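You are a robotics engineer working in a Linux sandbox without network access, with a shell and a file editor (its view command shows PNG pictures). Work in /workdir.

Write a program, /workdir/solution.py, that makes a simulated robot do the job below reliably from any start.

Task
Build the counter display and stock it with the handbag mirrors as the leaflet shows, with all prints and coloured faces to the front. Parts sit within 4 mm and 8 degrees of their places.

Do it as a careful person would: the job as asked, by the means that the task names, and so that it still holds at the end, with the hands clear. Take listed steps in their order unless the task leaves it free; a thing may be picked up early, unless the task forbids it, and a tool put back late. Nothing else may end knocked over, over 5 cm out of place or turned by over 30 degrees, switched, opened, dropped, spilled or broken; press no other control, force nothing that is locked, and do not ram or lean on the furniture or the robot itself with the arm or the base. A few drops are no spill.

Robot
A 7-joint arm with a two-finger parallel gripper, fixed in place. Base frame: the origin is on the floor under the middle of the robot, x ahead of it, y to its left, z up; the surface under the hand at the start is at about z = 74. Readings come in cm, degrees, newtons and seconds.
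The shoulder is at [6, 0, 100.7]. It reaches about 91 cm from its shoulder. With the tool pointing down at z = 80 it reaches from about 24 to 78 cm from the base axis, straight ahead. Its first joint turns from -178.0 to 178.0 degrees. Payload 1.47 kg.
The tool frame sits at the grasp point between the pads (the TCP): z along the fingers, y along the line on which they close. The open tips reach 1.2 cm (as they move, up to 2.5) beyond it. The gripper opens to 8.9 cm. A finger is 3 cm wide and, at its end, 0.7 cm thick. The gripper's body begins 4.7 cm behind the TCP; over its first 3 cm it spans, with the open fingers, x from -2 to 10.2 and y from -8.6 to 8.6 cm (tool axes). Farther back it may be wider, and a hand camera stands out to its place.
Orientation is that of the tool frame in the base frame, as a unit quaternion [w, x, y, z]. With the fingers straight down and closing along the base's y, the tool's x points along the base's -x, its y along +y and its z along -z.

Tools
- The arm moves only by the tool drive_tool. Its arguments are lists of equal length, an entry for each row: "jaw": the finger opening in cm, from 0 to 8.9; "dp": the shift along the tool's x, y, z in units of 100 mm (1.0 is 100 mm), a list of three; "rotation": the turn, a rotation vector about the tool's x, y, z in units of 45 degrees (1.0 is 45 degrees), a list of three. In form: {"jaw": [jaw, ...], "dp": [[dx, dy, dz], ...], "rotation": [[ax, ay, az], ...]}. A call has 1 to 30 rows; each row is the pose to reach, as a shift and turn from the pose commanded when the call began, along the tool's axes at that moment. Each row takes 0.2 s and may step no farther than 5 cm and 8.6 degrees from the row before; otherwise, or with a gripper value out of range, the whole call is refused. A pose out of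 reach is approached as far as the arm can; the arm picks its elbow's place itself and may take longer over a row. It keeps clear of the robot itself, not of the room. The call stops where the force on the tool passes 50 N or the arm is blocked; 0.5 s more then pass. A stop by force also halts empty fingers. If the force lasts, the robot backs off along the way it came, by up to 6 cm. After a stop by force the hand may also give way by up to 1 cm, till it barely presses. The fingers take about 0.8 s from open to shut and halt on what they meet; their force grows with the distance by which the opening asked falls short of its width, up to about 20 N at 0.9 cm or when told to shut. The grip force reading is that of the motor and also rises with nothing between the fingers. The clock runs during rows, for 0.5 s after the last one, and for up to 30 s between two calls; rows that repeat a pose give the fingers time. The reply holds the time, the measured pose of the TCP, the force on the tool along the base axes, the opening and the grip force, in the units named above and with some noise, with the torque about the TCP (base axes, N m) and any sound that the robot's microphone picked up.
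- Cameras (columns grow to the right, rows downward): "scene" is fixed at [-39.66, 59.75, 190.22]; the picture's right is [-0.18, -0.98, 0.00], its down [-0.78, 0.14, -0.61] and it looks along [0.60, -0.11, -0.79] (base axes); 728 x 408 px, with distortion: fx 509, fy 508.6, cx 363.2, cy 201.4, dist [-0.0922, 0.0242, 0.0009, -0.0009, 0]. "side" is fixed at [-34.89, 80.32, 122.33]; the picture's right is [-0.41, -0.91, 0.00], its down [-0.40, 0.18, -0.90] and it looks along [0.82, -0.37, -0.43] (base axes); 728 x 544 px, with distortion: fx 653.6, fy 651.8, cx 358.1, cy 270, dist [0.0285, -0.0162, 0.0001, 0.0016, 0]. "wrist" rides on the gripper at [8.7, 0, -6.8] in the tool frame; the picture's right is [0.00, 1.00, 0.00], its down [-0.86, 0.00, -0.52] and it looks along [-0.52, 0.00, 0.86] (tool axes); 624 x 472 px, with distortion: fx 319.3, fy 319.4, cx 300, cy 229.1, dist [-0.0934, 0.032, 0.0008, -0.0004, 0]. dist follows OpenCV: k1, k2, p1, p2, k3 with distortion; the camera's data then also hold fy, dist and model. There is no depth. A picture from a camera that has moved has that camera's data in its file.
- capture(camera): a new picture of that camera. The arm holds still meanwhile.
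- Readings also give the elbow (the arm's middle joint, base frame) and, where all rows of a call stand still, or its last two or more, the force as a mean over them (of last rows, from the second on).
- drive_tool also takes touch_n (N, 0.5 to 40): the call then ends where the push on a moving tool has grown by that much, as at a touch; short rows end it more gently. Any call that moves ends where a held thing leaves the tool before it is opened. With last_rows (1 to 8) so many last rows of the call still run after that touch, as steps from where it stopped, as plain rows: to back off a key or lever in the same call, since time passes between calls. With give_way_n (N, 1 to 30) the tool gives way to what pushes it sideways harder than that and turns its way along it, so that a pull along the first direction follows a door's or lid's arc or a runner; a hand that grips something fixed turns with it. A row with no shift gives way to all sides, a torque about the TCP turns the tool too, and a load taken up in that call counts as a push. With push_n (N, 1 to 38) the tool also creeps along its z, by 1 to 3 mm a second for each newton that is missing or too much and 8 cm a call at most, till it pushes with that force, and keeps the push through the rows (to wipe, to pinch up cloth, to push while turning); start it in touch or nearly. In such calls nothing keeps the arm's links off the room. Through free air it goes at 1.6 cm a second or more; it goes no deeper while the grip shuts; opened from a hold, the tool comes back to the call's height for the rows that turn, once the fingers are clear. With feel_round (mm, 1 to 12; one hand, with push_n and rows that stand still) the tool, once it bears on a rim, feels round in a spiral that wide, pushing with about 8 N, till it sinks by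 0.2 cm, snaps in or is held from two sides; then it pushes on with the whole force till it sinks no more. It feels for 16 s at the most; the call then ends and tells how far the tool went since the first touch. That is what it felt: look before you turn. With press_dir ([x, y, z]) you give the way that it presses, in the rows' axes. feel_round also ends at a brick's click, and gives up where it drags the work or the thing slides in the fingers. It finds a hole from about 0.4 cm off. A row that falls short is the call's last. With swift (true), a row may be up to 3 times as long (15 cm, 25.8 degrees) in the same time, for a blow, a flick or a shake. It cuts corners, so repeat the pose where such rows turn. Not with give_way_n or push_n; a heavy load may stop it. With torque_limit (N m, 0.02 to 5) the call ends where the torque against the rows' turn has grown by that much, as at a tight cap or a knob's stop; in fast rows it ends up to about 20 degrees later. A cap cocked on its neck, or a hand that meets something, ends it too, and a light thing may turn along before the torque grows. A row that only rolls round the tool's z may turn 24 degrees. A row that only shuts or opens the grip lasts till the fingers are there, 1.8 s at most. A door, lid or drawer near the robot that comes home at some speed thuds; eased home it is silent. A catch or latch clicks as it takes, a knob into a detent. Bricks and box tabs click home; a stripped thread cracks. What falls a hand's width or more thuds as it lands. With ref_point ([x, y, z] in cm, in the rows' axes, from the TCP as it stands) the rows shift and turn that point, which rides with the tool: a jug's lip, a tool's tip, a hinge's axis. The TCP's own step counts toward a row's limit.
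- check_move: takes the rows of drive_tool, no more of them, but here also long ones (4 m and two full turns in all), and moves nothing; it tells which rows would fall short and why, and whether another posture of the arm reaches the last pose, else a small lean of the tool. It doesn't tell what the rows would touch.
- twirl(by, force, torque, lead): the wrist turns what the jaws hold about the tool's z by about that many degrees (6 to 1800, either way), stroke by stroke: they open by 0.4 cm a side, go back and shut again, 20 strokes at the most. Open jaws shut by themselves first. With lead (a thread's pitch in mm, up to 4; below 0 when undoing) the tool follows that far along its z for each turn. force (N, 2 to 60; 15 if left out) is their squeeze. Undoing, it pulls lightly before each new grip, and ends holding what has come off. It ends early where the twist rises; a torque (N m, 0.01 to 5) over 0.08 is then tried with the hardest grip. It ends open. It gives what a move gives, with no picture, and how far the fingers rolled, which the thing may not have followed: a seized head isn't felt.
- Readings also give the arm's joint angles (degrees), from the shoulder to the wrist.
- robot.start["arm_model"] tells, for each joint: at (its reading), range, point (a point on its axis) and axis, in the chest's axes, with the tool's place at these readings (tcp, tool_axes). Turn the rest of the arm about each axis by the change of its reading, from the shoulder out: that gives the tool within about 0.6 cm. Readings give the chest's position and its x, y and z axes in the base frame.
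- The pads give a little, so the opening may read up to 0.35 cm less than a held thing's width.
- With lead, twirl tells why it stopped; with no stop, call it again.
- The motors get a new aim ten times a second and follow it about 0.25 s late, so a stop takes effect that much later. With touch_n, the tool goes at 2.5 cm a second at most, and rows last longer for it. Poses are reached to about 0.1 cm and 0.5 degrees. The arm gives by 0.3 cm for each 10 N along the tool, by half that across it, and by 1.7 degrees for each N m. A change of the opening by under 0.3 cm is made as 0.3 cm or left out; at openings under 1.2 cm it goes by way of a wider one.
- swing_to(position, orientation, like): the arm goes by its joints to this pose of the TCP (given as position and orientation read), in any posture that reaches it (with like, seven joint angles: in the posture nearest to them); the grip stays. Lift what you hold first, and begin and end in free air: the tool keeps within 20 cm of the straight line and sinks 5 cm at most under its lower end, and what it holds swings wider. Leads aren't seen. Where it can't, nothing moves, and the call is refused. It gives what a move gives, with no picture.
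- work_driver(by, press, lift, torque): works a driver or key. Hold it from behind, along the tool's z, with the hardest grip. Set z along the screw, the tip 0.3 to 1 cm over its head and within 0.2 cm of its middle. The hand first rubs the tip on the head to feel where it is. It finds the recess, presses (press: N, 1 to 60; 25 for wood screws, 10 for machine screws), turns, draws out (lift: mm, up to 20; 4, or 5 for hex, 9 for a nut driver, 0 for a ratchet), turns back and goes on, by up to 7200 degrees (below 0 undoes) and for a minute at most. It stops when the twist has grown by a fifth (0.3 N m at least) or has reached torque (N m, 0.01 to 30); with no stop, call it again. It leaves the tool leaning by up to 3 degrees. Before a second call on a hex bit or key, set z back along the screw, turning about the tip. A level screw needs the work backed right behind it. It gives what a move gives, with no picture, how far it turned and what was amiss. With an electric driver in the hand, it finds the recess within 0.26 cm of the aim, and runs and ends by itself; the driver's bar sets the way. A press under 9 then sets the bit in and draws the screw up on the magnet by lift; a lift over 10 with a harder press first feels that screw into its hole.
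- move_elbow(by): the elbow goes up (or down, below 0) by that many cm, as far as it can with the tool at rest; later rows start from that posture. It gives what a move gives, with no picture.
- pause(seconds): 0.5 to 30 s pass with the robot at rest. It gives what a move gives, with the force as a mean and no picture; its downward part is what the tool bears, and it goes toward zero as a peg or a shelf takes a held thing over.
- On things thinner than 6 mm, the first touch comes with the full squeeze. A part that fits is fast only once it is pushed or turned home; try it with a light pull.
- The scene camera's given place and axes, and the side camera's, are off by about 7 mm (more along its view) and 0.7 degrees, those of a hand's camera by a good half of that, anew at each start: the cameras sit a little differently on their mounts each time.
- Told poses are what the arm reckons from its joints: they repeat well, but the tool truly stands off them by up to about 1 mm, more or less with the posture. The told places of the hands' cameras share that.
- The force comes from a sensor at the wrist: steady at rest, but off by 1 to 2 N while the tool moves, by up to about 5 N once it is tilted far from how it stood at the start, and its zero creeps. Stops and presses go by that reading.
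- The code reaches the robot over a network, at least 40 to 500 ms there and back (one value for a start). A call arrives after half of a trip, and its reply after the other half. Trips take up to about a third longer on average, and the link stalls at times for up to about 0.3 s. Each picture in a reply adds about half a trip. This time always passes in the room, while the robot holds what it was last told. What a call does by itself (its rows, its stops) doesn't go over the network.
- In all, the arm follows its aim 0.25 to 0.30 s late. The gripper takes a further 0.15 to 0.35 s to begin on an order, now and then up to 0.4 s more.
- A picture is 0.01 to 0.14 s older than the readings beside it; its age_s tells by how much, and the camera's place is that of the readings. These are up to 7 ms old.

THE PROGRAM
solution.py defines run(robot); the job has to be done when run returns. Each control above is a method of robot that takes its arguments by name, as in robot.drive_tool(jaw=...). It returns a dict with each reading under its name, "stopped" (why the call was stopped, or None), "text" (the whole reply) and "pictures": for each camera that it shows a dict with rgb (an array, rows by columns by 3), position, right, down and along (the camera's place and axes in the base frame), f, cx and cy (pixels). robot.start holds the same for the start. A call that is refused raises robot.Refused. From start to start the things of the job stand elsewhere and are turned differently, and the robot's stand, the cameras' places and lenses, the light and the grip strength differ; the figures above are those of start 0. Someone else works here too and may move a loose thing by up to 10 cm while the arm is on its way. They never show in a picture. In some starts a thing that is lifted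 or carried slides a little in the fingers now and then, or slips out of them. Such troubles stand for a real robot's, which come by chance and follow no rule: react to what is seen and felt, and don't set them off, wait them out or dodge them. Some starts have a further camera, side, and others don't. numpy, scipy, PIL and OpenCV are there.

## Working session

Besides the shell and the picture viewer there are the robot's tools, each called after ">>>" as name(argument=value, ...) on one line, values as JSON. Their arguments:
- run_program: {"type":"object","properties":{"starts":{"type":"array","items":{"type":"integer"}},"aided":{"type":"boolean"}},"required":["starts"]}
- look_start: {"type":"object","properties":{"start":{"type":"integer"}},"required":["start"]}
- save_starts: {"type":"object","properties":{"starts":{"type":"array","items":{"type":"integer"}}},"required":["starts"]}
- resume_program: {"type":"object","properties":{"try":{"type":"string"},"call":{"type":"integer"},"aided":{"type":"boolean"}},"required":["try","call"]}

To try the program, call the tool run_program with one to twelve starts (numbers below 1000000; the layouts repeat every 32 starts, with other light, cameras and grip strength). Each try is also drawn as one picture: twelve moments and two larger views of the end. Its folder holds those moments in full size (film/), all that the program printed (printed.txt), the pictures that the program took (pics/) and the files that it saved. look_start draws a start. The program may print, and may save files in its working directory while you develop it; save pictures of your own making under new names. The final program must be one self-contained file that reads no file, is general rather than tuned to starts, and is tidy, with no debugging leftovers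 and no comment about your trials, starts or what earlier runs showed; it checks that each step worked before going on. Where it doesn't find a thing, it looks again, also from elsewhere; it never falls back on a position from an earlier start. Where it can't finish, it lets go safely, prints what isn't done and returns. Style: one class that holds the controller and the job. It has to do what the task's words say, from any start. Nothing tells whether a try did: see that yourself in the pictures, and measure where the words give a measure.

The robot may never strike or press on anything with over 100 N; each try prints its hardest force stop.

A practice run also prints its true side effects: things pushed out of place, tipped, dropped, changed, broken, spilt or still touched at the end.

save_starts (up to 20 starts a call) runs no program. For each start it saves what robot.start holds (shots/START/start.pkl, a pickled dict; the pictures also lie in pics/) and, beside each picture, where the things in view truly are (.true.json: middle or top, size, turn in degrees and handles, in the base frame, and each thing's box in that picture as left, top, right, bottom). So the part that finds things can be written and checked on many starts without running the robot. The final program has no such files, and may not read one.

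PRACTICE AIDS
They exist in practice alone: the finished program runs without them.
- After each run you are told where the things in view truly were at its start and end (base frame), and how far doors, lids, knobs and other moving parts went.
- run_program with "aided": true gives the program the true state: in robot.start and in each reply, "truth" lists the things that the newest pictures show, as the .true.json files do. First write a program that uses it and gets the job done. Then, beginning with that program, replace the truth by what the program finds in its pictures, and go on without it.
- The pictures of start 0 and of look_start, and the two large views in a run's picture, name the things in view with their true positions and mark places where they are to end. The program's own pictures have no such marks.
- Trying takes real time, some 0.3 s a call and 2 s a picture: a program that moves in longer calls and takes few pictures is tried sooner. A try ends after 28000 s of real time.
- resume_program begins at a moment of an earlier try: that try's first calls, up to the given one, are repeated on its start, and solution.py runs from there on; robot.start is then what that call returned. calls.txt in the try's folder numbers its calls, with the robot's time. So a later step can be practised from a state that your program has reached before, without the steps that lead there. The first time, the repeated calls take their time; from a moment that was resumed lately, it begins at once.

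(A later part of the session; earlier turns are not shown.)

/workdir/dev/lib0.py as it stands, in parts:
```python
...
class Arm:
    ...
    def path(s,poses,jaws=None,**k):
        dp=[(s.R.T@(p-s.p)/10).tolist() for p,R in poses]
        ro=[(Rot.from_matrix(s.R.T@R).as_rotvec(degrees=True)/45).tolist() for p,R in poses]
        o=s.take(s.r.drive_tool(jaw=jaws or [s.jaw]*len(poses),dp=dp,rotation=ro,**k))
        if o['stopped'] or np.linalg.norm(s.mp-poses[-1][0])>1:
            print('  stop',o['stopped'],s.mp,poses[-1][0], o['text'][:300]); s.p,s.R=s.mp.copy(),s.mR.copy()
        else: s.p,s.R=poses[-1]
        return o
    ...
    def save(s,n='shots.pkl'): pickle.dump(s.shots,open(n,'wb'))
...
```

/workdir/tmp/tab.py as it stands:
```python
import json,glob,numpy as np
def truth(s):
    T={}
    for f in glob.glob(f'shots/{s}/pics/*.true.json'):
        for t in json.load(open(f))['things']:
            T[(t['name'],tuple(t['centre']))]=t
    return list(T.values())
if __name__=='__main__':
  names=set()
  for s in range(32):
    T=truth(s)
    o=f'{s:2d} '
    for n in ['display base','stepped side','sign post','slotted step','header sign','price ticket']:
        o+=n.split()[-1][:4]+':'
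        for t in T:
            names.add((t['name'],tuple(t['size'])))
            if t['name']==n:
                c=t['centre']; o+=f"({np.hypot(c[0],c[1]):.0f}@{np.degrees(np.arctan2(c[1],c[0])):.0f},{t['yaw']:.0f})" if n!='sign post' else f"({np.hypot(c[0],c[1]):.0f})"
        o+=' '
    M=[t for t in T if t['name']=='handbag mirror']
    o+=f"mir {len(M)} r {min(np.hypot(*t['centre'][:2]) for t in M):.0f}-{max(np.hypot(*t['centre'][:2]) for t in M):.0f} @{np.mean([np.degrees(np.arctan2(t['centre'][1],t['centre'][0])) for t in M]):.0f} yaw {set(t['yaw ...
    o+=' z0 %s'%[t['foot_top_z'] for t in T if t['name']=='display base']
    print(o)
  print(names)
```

```bash
cd /workdir; grep -E "^(view|no|ref)" runs/006_start16/printed.txt | head -30; cat > dev/sheet.py <<'E'
import sys,pickle,cv2,numpy as np
def sheet(I,out,cols=2,f=1.25,labels=None):
    I=[cv2.resize(i,None,fx=f,fy=f,interpolation=cv2.INTER_CUBIC) for i in I]
    if labels:
        for i,l in zip(I,labels): cv2.putText(i,str(l),(5,22),0,.7,(0,0,255),2)
    while len(I)%cols: I.append(I[0]*0)
    cv2.imwrite(out,np.vstack([np.hstack(I[i:i+cols]) for i in range(0,len(I),cols)]))
if __name__=='__main__':
    S=pickle.load(open(sys.argv[1]+'/shots.pkl','rb')); ids=eval(sys.argv[2])
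    sheet([list(S[i]['pictures'].values())[0]['rgb'][::-1,::-1,::-1].copy() for i in ids],'tmp/a.png',labels=list(ids))
E
python3 dev/sheet.py runs/006_start16 "[0,4,7,8]"
```

```text
no view [41.1, 2.3, 76] 0 90
view 0 [41.1, 2.3, 76] 90 90 28
view 1 [41.1, 2.3, 76] 180 90 28
view 2 [41.1, 2.3, 76] -90 90 28
view 3 [41.1, 2.3, 76] 45 55 28
view 4 [41.1, 2.3, 76] -135 55 28
view 5 [41.1, 2.3, 76] 135 60 28
view 6 [41.1, 2.3, 76] -45 60 28
view 7 [49.5, -8, 76] 0 90 14
view 8 [32, 9, 76] 0 90 14
view 9 [50, 9, 76] 0 90 14
view 10 [30.7, 29.7, 77] -6 35 20
view 11 [30.7, 29.7, 77] -6 60 20
view 12 [30.7, 29.7, 77] 174 35 20
view 13 [30.7, 29.7, 77] 174 60 20
view 14 [30.7, 29.7, 77] 84 50 22
view 15 [30.7, 29.7, 77] -96 50 22
view 16 [30.7, 29.7, 77] 0 90 22
view 17 [30.7, 29.7, 77] 180 90 22
view 18 [55.3, 26, 81] 109 35 24
view 19 [55.3, 26, 81] 109 50 24
view 20 [55.3, 26, 81] 19 45 26
view 21 [55.3, 26, 81] 60 40 26
view 22 [55.3, 26, 81] 160 50 28
view 23 [53.5, 35.5, 86] 19 40 28
no view [53.5, 35.5, 86] 30 75
view 24 [53.5, 35.5, 86] -71 50 30
view 25 [33.9, -28.3, 75] 0 90 24
view 26 [33.9, -28.3, 75] 180 90 24
view 27 [33.9, -28.3, 75] -90 50 24
```

View /workdir/tmp/a.png

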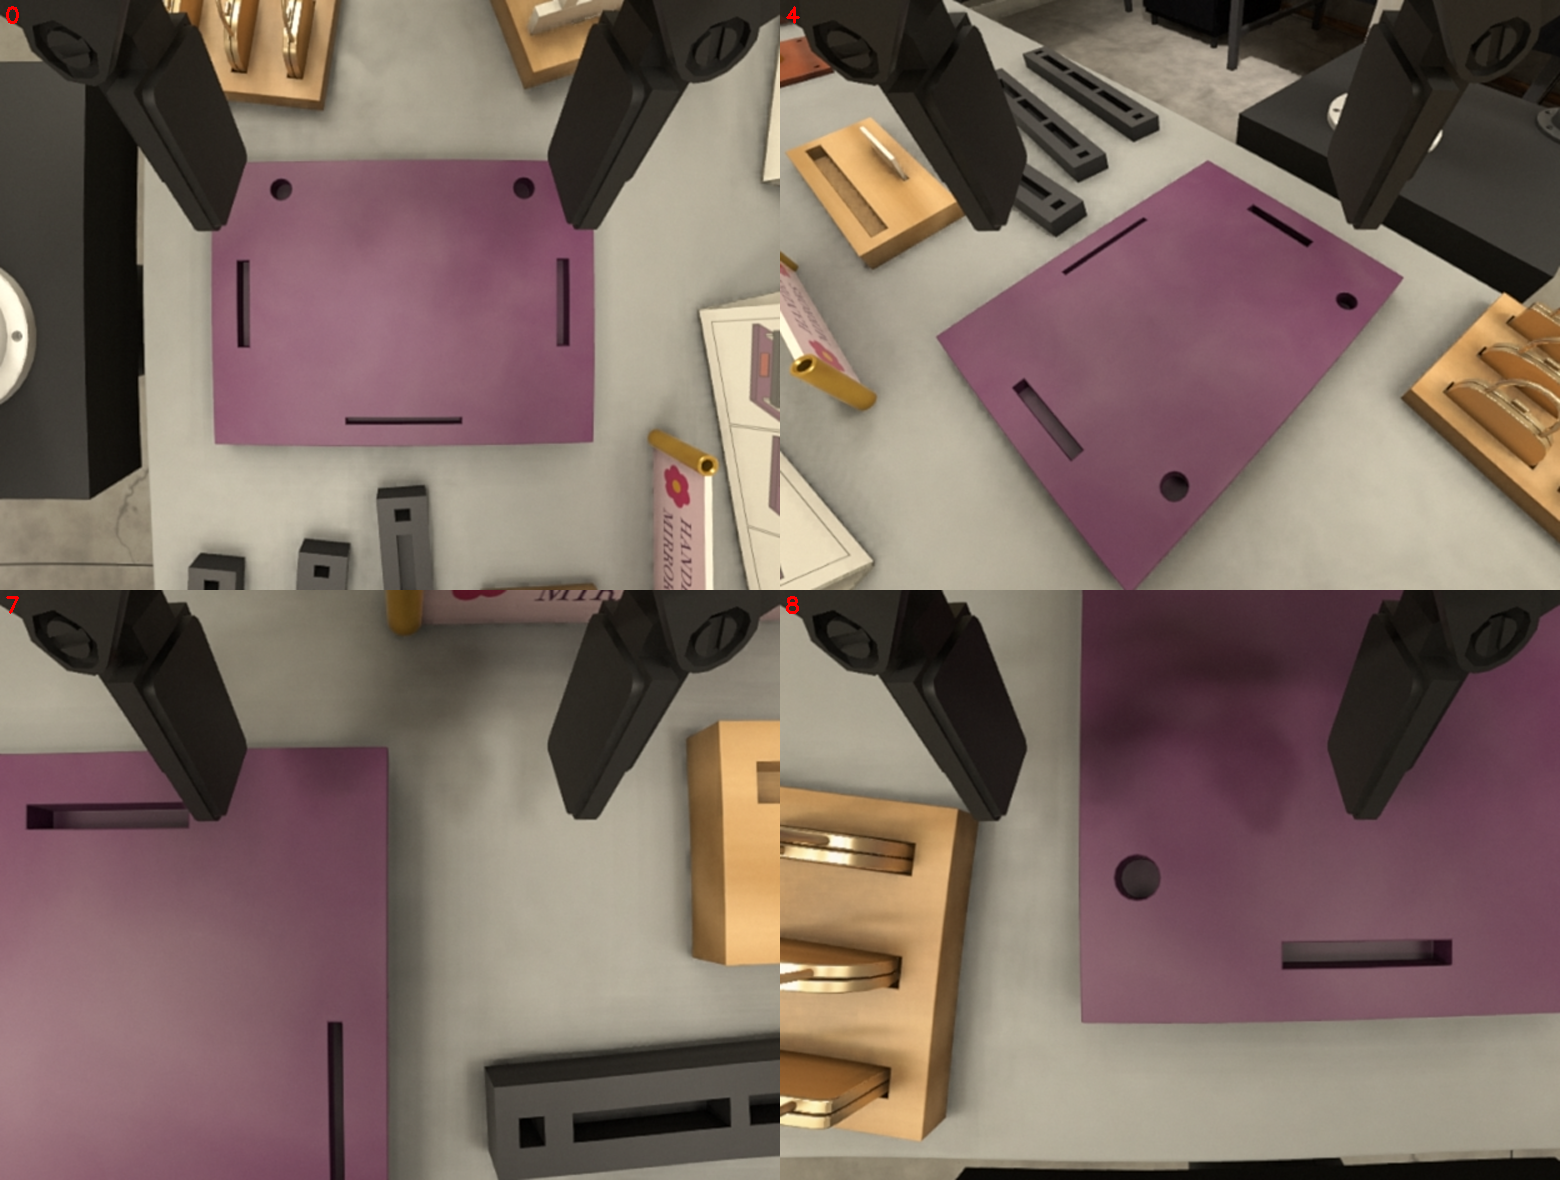

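```bash
cd /workdir; python3 dev/sheet.py runs/006_start16 "[10,11,12,14]"; cp tmp/a.png tmp/b.png; python3 dev/sheet.py runs/006_start16 "[18,19,20,24]"
```

```text
(no output)
```

View /workdir/tmp/b.png

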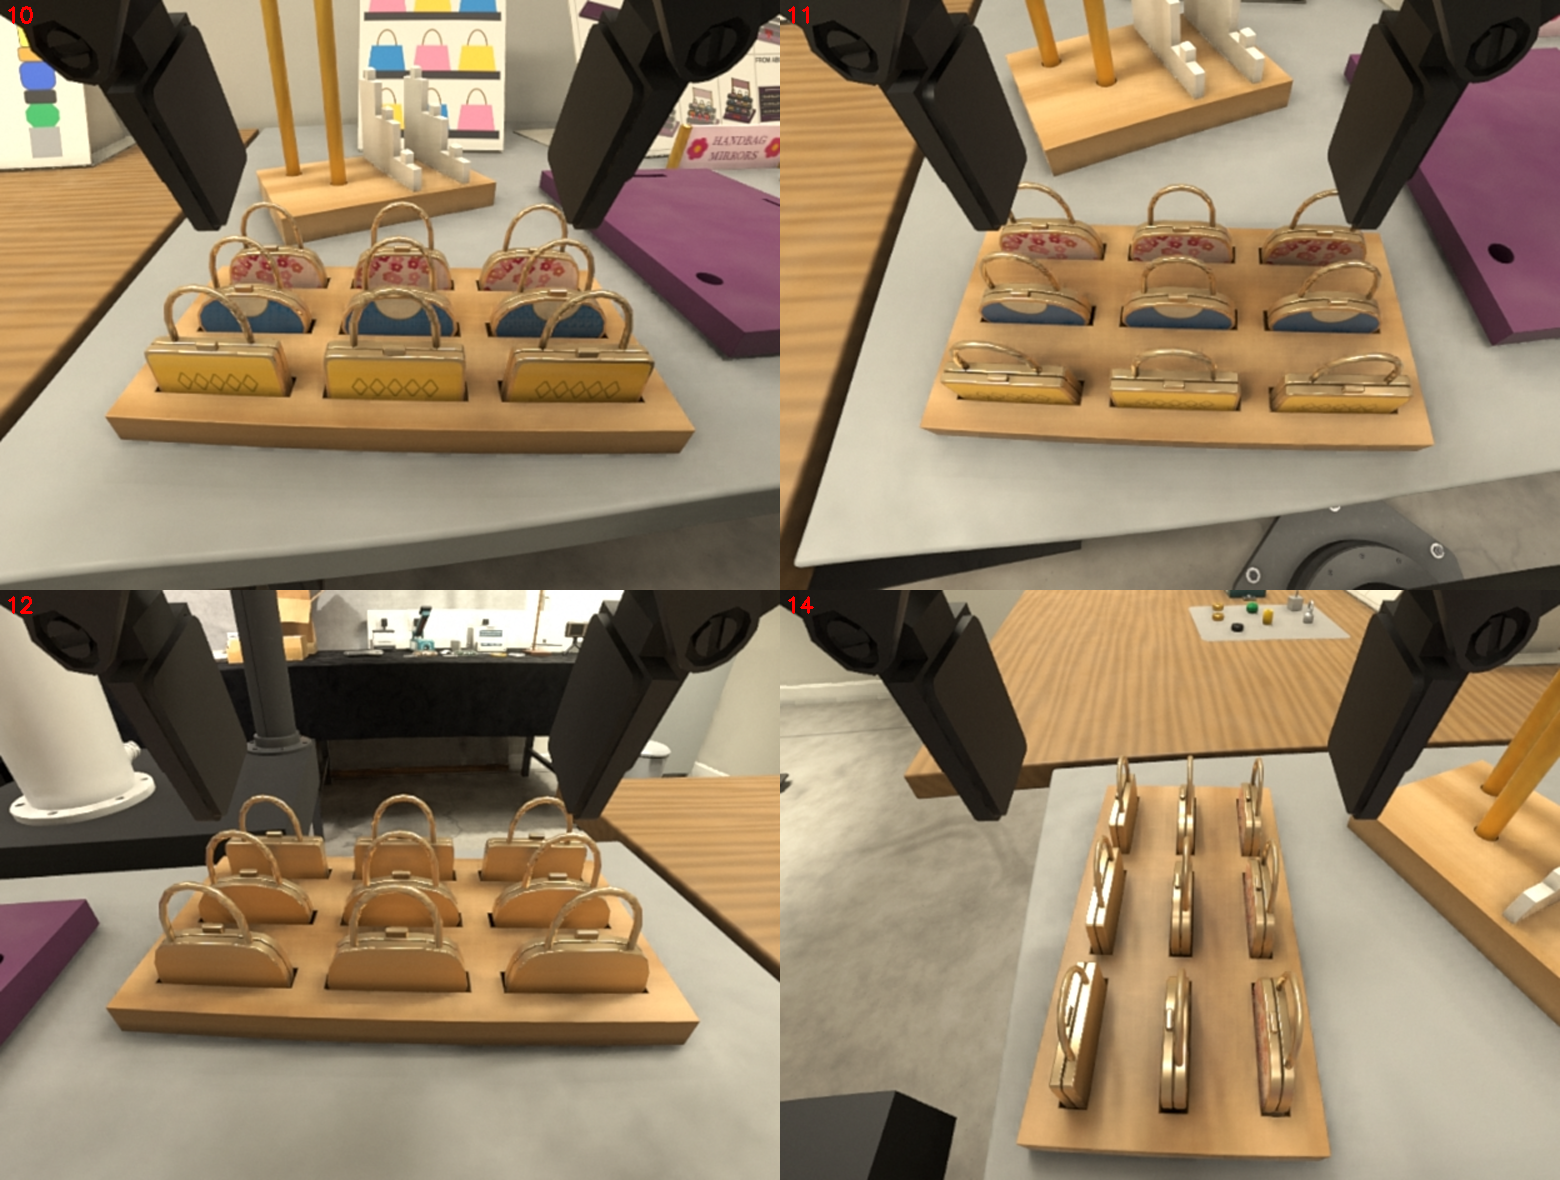

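View /workdir/tmp/a.png

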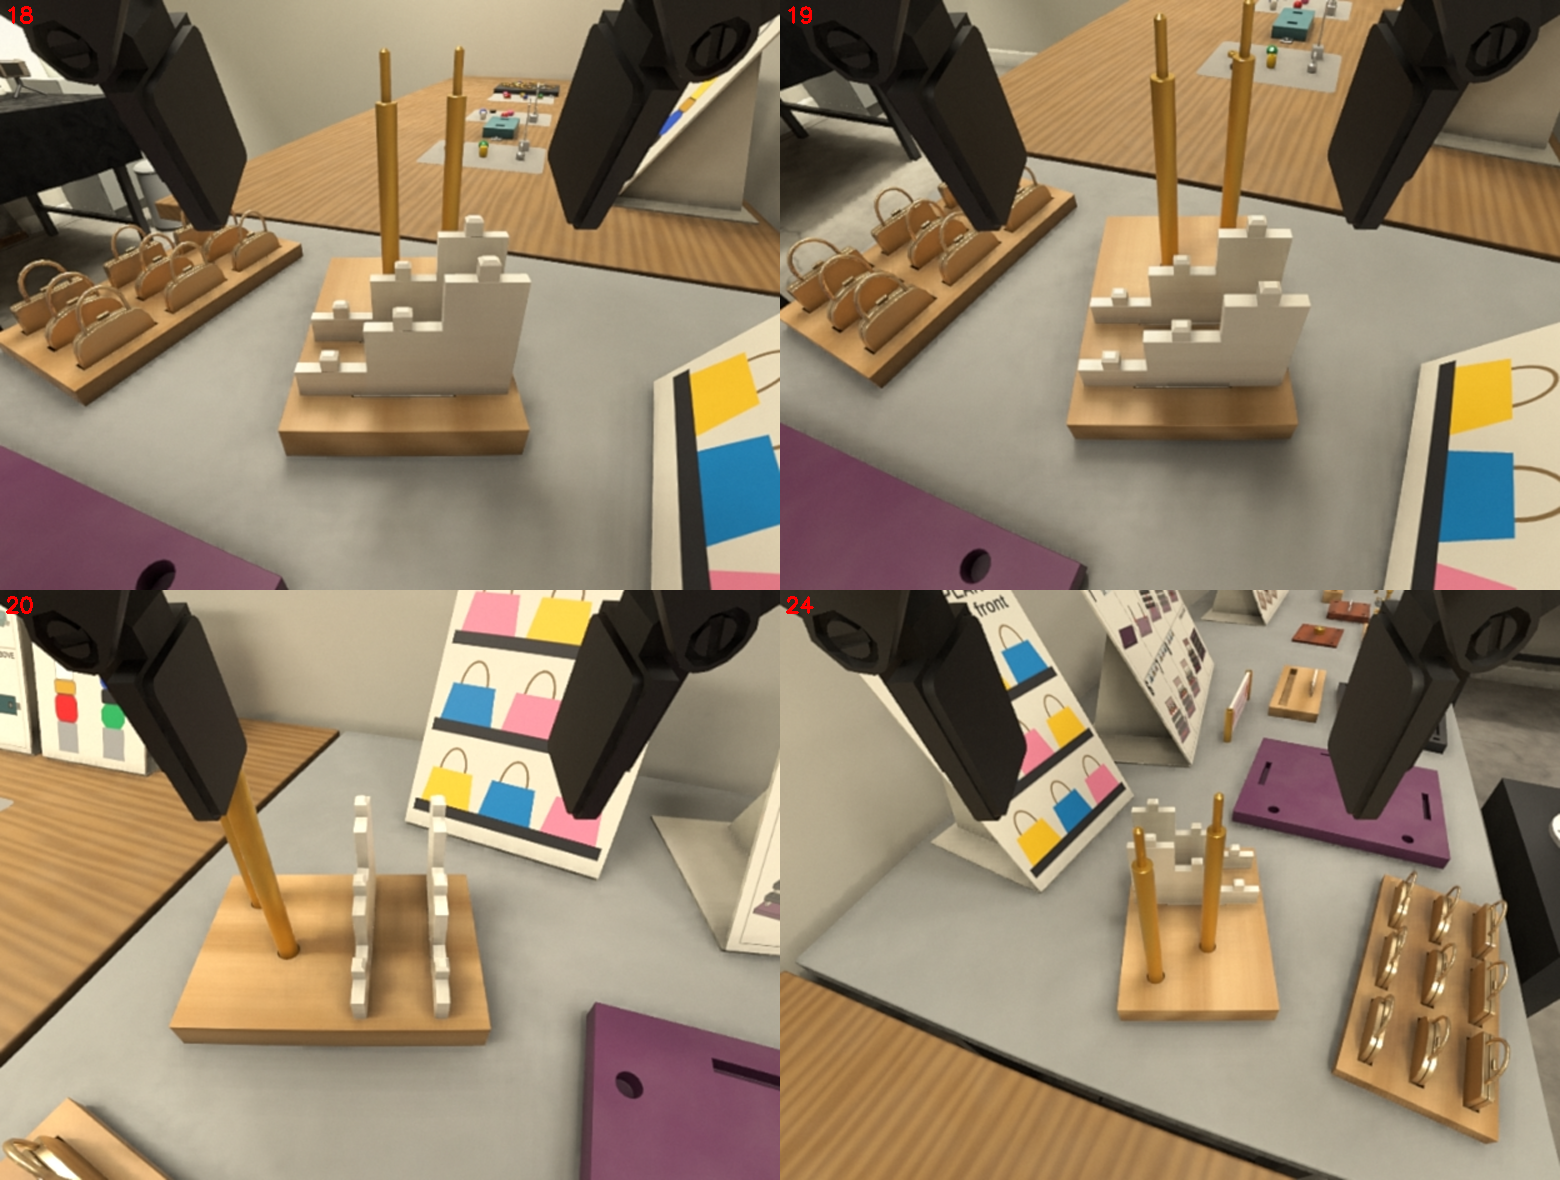

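```bash
cd /workdir; python3 dev/sheet.py runs/006_start16 "[26,29,30,32,33,34]"; cp tmp/a.png tmp/b.png;  python3 - <<'E'
import sys; sys.path.insert(0,'dev')
from sheet import *
S=pickle.load(open('runs/006_start16/shots.pkl','rb'))
sheet([S[i]['pictures']['wrist']['rgb'][::-1,::-1,::-1].copy() for i in range(35,41)],'tmp/a.png',3,0.8)
E
```

```text
(no output)
```

View /workdir/tmp/b.png

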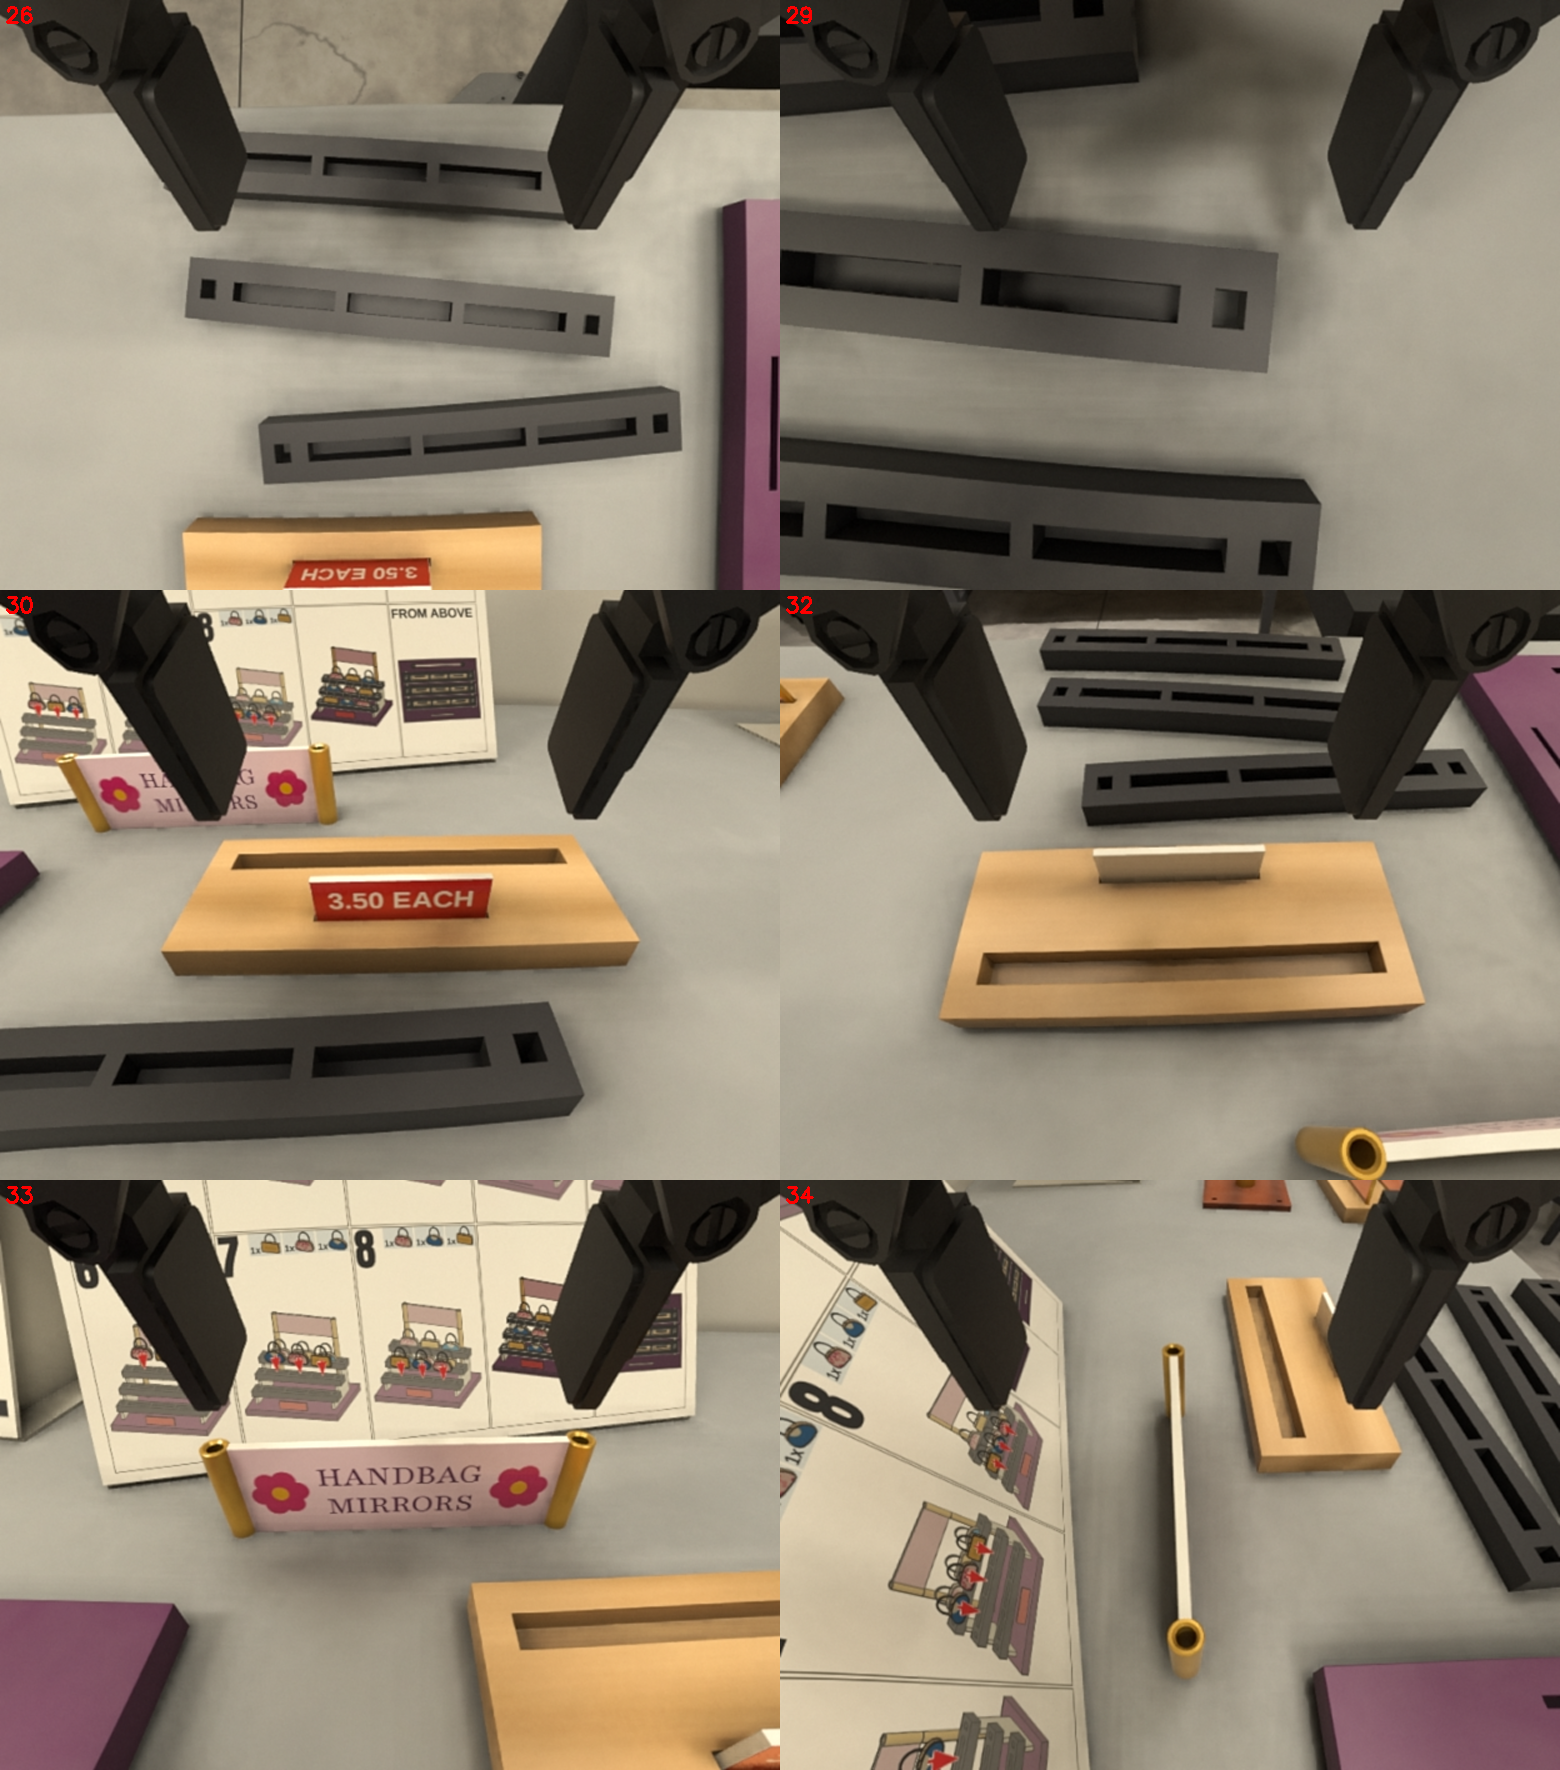

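View /workdir/tmp/a.png

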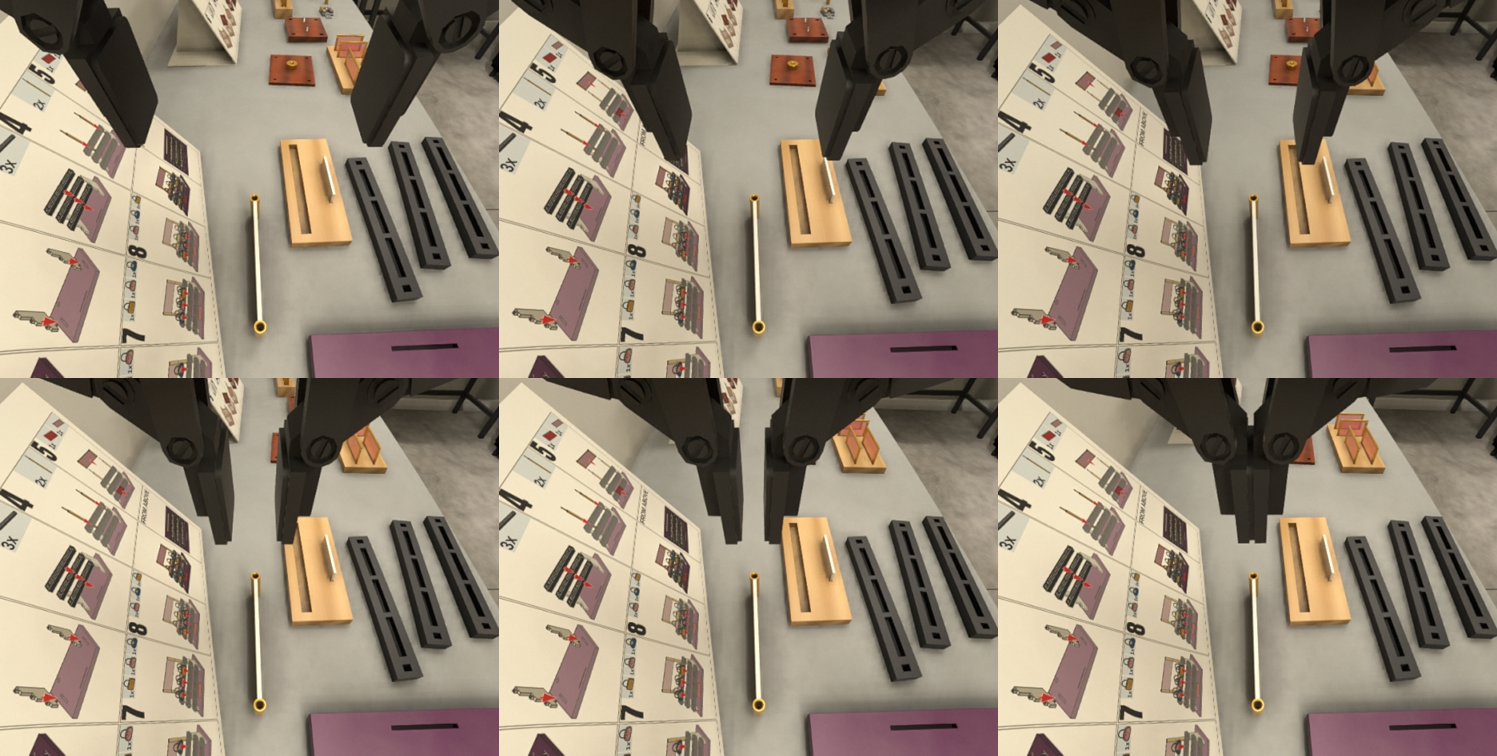

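```bash
cd /workdir
cat > dev/meas.py <<'E'
import numpy as np, cv2, pickle
from scipy.spatial.transform import Rotation as Rot
from scipy.optimize import least_squares
from scipy.ndimage import map_coordinates, gaussian_filter
np.set_printoptions(precision=3,suppress=True,linewidth=160)
def rv(v): return Rot.from_rotvec(np.asarray(v,float)).as_matrix()
def load(run):
    S=pickle.load(open(run+'/shots.pkl','rb')); V=[]
    for s in S:
        p=list(s['pictures'].values())[0]; p=dict(p); p['last']=s['last']
        R=np.array([p['right'],p['down'],p['along']]).T; u,_,vt=np.linalg.svd(R); p['R']=u@vt; p['t']=np.array(p['position'])
        p['img']=gaussian_filter(p['rgb'].astype(np.float32),(.6,.6,0)); V.append(p)
    return V
def campose(v,h): return v['R']@rv(np.radians(h[3:6])), v['t']+v['R']@h[:3]
def proj(v,h,P):
    R,t=campose(v,h); c=(P-t)@R; x,y=c[:,0]/c[:,2],c[:,1]/c[:,2]; k1,k2,p1,p2,_=v['dist']; r=x*x+y*y; g=1+k1*r+k2*r*r
    return np.c_[v['f']*(x*g+2*p1*x*y+p2*(r+2*x*x))+v['cx'], v['fy']*(y*g+p1*(r+2*y*y)+2*p2*x*y)+v['cy']]
def find(v,uv,n,rng):
    s=np.arange(-rng-1,rng+1.01,.5); t=np.c_[-n[:,1],n[:,0]]
    X=uv[:,None]+n[:,None]*s[None,:,None]; prof=0
    for k in (-1.5,0,1.5):
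        Y=(X+t[:,None]*k).astype(np.float32); prof=prof+cv2.remap(v['img'],Y[...,0],Y[...,1],cv2.INTER_LINEAR)/3
    g=np.linalg.norm(prof[:,2:]-prof[:,:-2],axis=2); s=s[1:-1]
    pk=(g[:,1:-1]>=g[:,:-2])&(g[:,1:-1]>g[:,2:]); sc=np.where(pk,g[:,1:-1]*np.exp(-.5*(s[1:-1]/(rng*.7))**2),0)
    i=sc.argmax(1)+1; r=np.arange(len(uv)); a,b,c=g[r,i-1],g[r,i],g[r,i+1]
    d=s[i]+.5*.5*(a-c)/np.minimum(a-2*b+c,-1e-6)
    return d,np.where(sc.max(1)>0,b,0)
FM=None
def fingermask(V):
    m=np.median([v['rgb'].max(2) for v in V[:35]],axis=0)<62
    m[:270]=0
    return cv2.dilate(m.astype(np.uint8),np.ones((13,13)))>0
def seg(a,b,n):
    a,b=np.array(a,float),np.array(b,float); u=((np.arange(n)+.5)/n*.84+.08)[:,None]; return np.c_[a+(b-a)*u,np.tile((b-a)/np.linalg.norm(b-a),(n,1)),np.zeros(n)]
def rect(x,y,w,h,z,n=8):
    c=[(x-w/2,y-h/2,z),(x+w/2,y-h/2,z),(x+w/2,y+h/2,z),(x-w/2,y+h/2,z)]
    return np.vstack([seg(c[i],c[(i+1)%4],n) for i in range(4)])
def circ(x,y,r,z,n=16):
    a=np.arange(n)*2*np.pi/n; return np.c_[x+r*np.cos(a),y+r*np.sin(a),np.full(n,z),-np.sin(a),np.cos(a),0*a,0*a]
def place(E,x,y,z,yaw):
    R=rv([0,0,np.radians(yaw)]); return np.c_[E[:,:3]@R.T+[x,y,z],E[:,3:6]@R.T,E[:,6]]
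def pts(E,v,h):
    t=campose(v,h)[1]; s=np.cross(E[:,3:6],E[:,:3]-t); s/=np.linalg.norm(s,axis=1)[:,None]; return E[:,:3]+s*E[:,6:7]
def fit(V,ids,model,par,h,FM,freeh=False,rngs=(8,5,3,2,2),fixed=(),thr=8,perview=0,vis=None):
    keys=[k for k in par if k not in fixed]; h=np.array(h,float); par=dict(par); dv=np.zeros((len(ids),6))
    for rng in rngs:
        E=model(par); obs=[]
        for j,i in enumerate(ids):
            v=V[i]; P=pts(E,v,h+dv[j]); uv=proj(v,h+dv[j],P); t=proj(v,h+dv[j],P+.05*E[:,3:6])-uv; t/=np.linalg.norm(t,axis=1)[:,None]; n=np.c_[-t[:,1],t[:,0]]
            H,W=v['img'].shape[:2]
            ok=(uv[:,0]>8)&(uv[:,0]<W-8)&(uv[:,1]>8)&(uv[:,1]<H-8); ok[ok]&=~FM[uv[ok,1].astype(int),uv[ok,0].astype(int)]
            if vis: ok&=vis(par,P,campose(v,h)[1])
            d,g=find(v,uv,n,rng); ok&=g>thr
            obs.append((v,ok,(uv+n*d[:,None])[ok],n[ok]))
        def res(x):
            p=dict(par); p.update(zip(keys,x)); k=len(keys); hh=x[k:k+6] if freeh else h; E=model(p); k+=6*freeh
            D=x[k:].reshape(-1,6) if perview else dv
            r=[((proj(v,hh+D[j],pts(E[ok],v,hh))-m)*n).sum(1) for j,(v,ok,m,n) in enumerate(obs)]
            if perview: r.append((D/[1,1,1,1.5,1.5,1.5]).ravel()/perview*.3)
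            return np.concatenate(r)
        x0=np.r_[[par[k] for k in keys],h if freeh else [],dv.ravel() if perview else []]
        s=least_squares(res,x0,loss='soft_l1' if rng>3 else 'cauchy',f_scale=rng/6,max_nfev=15)
        par.update(zip(keys,s.x)); k=len(keys)
        if freeh: h=s.x[k:k+6]; k+=6
        if perview: dv=s.x[k:].reshape(-1,6)
    print('mad',np.median(np.abs(s.fun)),len(s.fun),'h',h); print({k:round(float(v),3) for k,v in par.items()})
    if perview: print(dv)
    return par,h
def draw(v,h,E,f=3,crop=True):
    uv=proj(v,h,pts(E,v,h)); im=cv2.resize(v['rgb'][:,:,::-1],None,fx=f,fy=f,interpolation=cv2.INTER_CUBIC)
    for x,y in uv: cv2.circle(im,(int((x+.5)*f*4),int((y+.5)*f*4)),5,(0,255,0),-1,cv2.LINE_AA,2)
    if crop:
        a=np.clip(uv.min(0)-15,0,None)*f;b=(uv.max(0)+15)*f; im=im[int(a[1]):int(b[1]),int(a[0]):int(b[0])]
    return im[::-1,::-1]
def ortho(v,h,o,ex,ey,w,hh,res=.02):
    x,y=np.meshgrid(np.arange(-w/2,w/2,res)+res/2,np.arange(hh/2,-hh/2,-res)-res/2)
    P=np.array(o)+x.reshape(-1,1)*np.array(ex)+y.reshape(-1,1)*np.array(ey); uv=proj(v,h,P).astype(np.float32).reshape(*x.shape,2)
    im=cv2.remap(v['rgb'][:,:,::-1].copy(),uv[...,0],uv[...,1],cv2.INTER_CUBIC)
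    for k in range(int(np.ceil(-w/2)),int(w/2)+1):
        for l in range(int(np.ceil(-hh/2)),int(hh/2)+1):
            c=(int((k+w/2)/res),int((hh/2-l)/res)); cv2.drawMarker(im,c,(0,0,255) if k==0 or l==0 else (0,255,0),cv2.MARKER_CROSS,5)
    return im
def stack(I,out,axis=0):
    m=max(i.shape[1-axis] for i in I); I=[np.pad(i,[(0,m-i.shape[0] if axis else 0),(0,0 if axis else m-i.shape[1]),(0,0)]) for i in I]; cv2.imwrite(out,np.concatenate(I,axis))
E
cat > dev/m1.py <<'E'
from meas import *
V=load('../runs/006_start16'); FM=fingermask(V)
def base(p):
    E=[rect(0,0,p['L'],p['W'],0,16),rect(p['sx'],p['sy'],p['sw'],p['sl'],0),rect(-p['sx'],p['sy'],p['sw'],p['sl'],0),rect(0,p['ty'],p['tl'],p['tw'],0),circ(p['hx'],p['hy'],p['hr'],0),circ(-p['hx'],p['hy'],p['hr'],0)]
    return place(np.vstack(E),p['x'],p['y'],p['z'],p['yaw'])
par=dict(x=41.1,y=2.3,z=76.1,yaw=0,L=27,W=20,sx=11.25,sy=-.2,sw=.9,sl=6.1,ty=-8.5,tl=8.1,tw=.5,hx=8.5,hy=8,hr=.75)
shape=[k for k in par if k not in 'x y z yaw'.split()]
par,h=fit(V,range(10),base,par,np.zeros(6),FM,True,(14,10,6,4),fixed=shape)
par,h=fit(V,range(10),base,par,h,FM,True,(4,3,2,2),fixed=['L'])
par,h=fit(V,range(10),base,par,h,FM,True,(2,2),fixed=['L'],perview=.03)
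np.save('h16.npy',h)
E
cd dev; time python3 m1.py
```

```text
mad 0.6538008735855778 1509 h [-0.121  0.207  0.238  0.052 -0.159  0.28 ]
{'x': 41.22, 'y': 2.454, 'z': 76.166, 'yaw': -0.143, 'L': 27.0, 'W': 20.0, 'sx': 11.25, 'sy': -0.2, 'sw': 0.9, 'sl': 6.1, 'ty': -8.5, 'tl': 8.1, 'tw': 0.5, 'hx': 8.5, 'hy': 8.0, 'hr': 0.75}
mad 0.19347251605543242 1519 h [-0.219  0.207  0.368  0.081  0.026  0.247]
{'x': 41.223, 'y': 2.321, 'z': 76.132, 'yaw': -0.099, 'L': 27.0, 'W': 20.024, 'sx': 11.191, 'sy': 0.014, 'sw': 0.936, 'sl': 6.139, 'ty': -8.193, 'tl': 8.141, 'tw': 0.5, 'hx': 8.494, 'hy': 8.01, 'hr': 0.762}
mad 0.1278585321150849 1580 h [-0.178  0.181  0.333 -0.013 -0.054  0.257]
{'x': 41.217, 'y': 2.347, 'z': 76.182, 'yaw': -0.117, 'L': 27.0, 'W': 20.015, 'sx': 11.191, 'sy': 0.011, 'sw': 0.935, 'sl': 6.14, 'ty': -8.193, 'tl': 8.137, 'tw': 0.495, 'hx': 8.493, 'hy': 8.006, 'hr': 0.761}
[[ 0.006  0.    -0.009  0.004  0.004  0.011]
 [-0.006  0.003  0.015  0.013 -0.063 -0.002]
 [ 0.007 -0.002 -0.007  0.111 -0.002 -0.01 ]
 [ 0.015  0.007  0.005 -0.045  0.015  0.051]
 [ 0.007 -0.005  0.018 -0.001 -0.014 -0.023]
 [-0.004  0.001 -0.008 -0.039  0.006  0.005]
 [-0.009 -0.015  0.018  0.022  0.019 -0.022]
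 [-0.004 -0.001 -0.034  0.008  0.001 -0.009]
 [-0.002 -0.002 -0.023 -0.008 -0.011 -0.007]
 [-0.008  0.012  0.011 -0.003  0.009  0.036]]
real	0m4.714s
user	0m7.817s
sys	0m0.307s
```

```bash
cd /workdir/dev; cat > m2.py <<'E'
from meas import *
V=load('../runs/006_start16'); FM=fingermask(V); h=np.load('h16.npy')
a=np.radians(-71); ex=np.array([np.cos(a),np.sin(a),0]); ey=np.array([-np.sin(a),np.cos(a),0])
o=np.array([56.2,23.65,80.0])+ex*.4
I=[ortho(V[i],h,o,ey,[0,0,1],16,14,.022) for i in (18,19)]
a=np.radians(-98); ex=np.array([np.cos(a),np.sin(a),0]); ey=np.array([-np.sin(a),np.cos(a),0])
c=np.array([30.8,29.75,78.0])
J=[ortho(V[10],h,c+ey*(k*4.2-.5),ex,[0,0,1],8,7,.016) for k in (-1,0,1)]
K=[ortho(V[12],h,c+ey*(k*4.2+.25),ex,[0,0,1],8,7,.016) for k in (-1,0,1)]
stack([np.hstack(I),np.hstack(J),np.hstack(K)],'../tmp/a.png')
E
python3 m2.py
```

```text
(no output)
```

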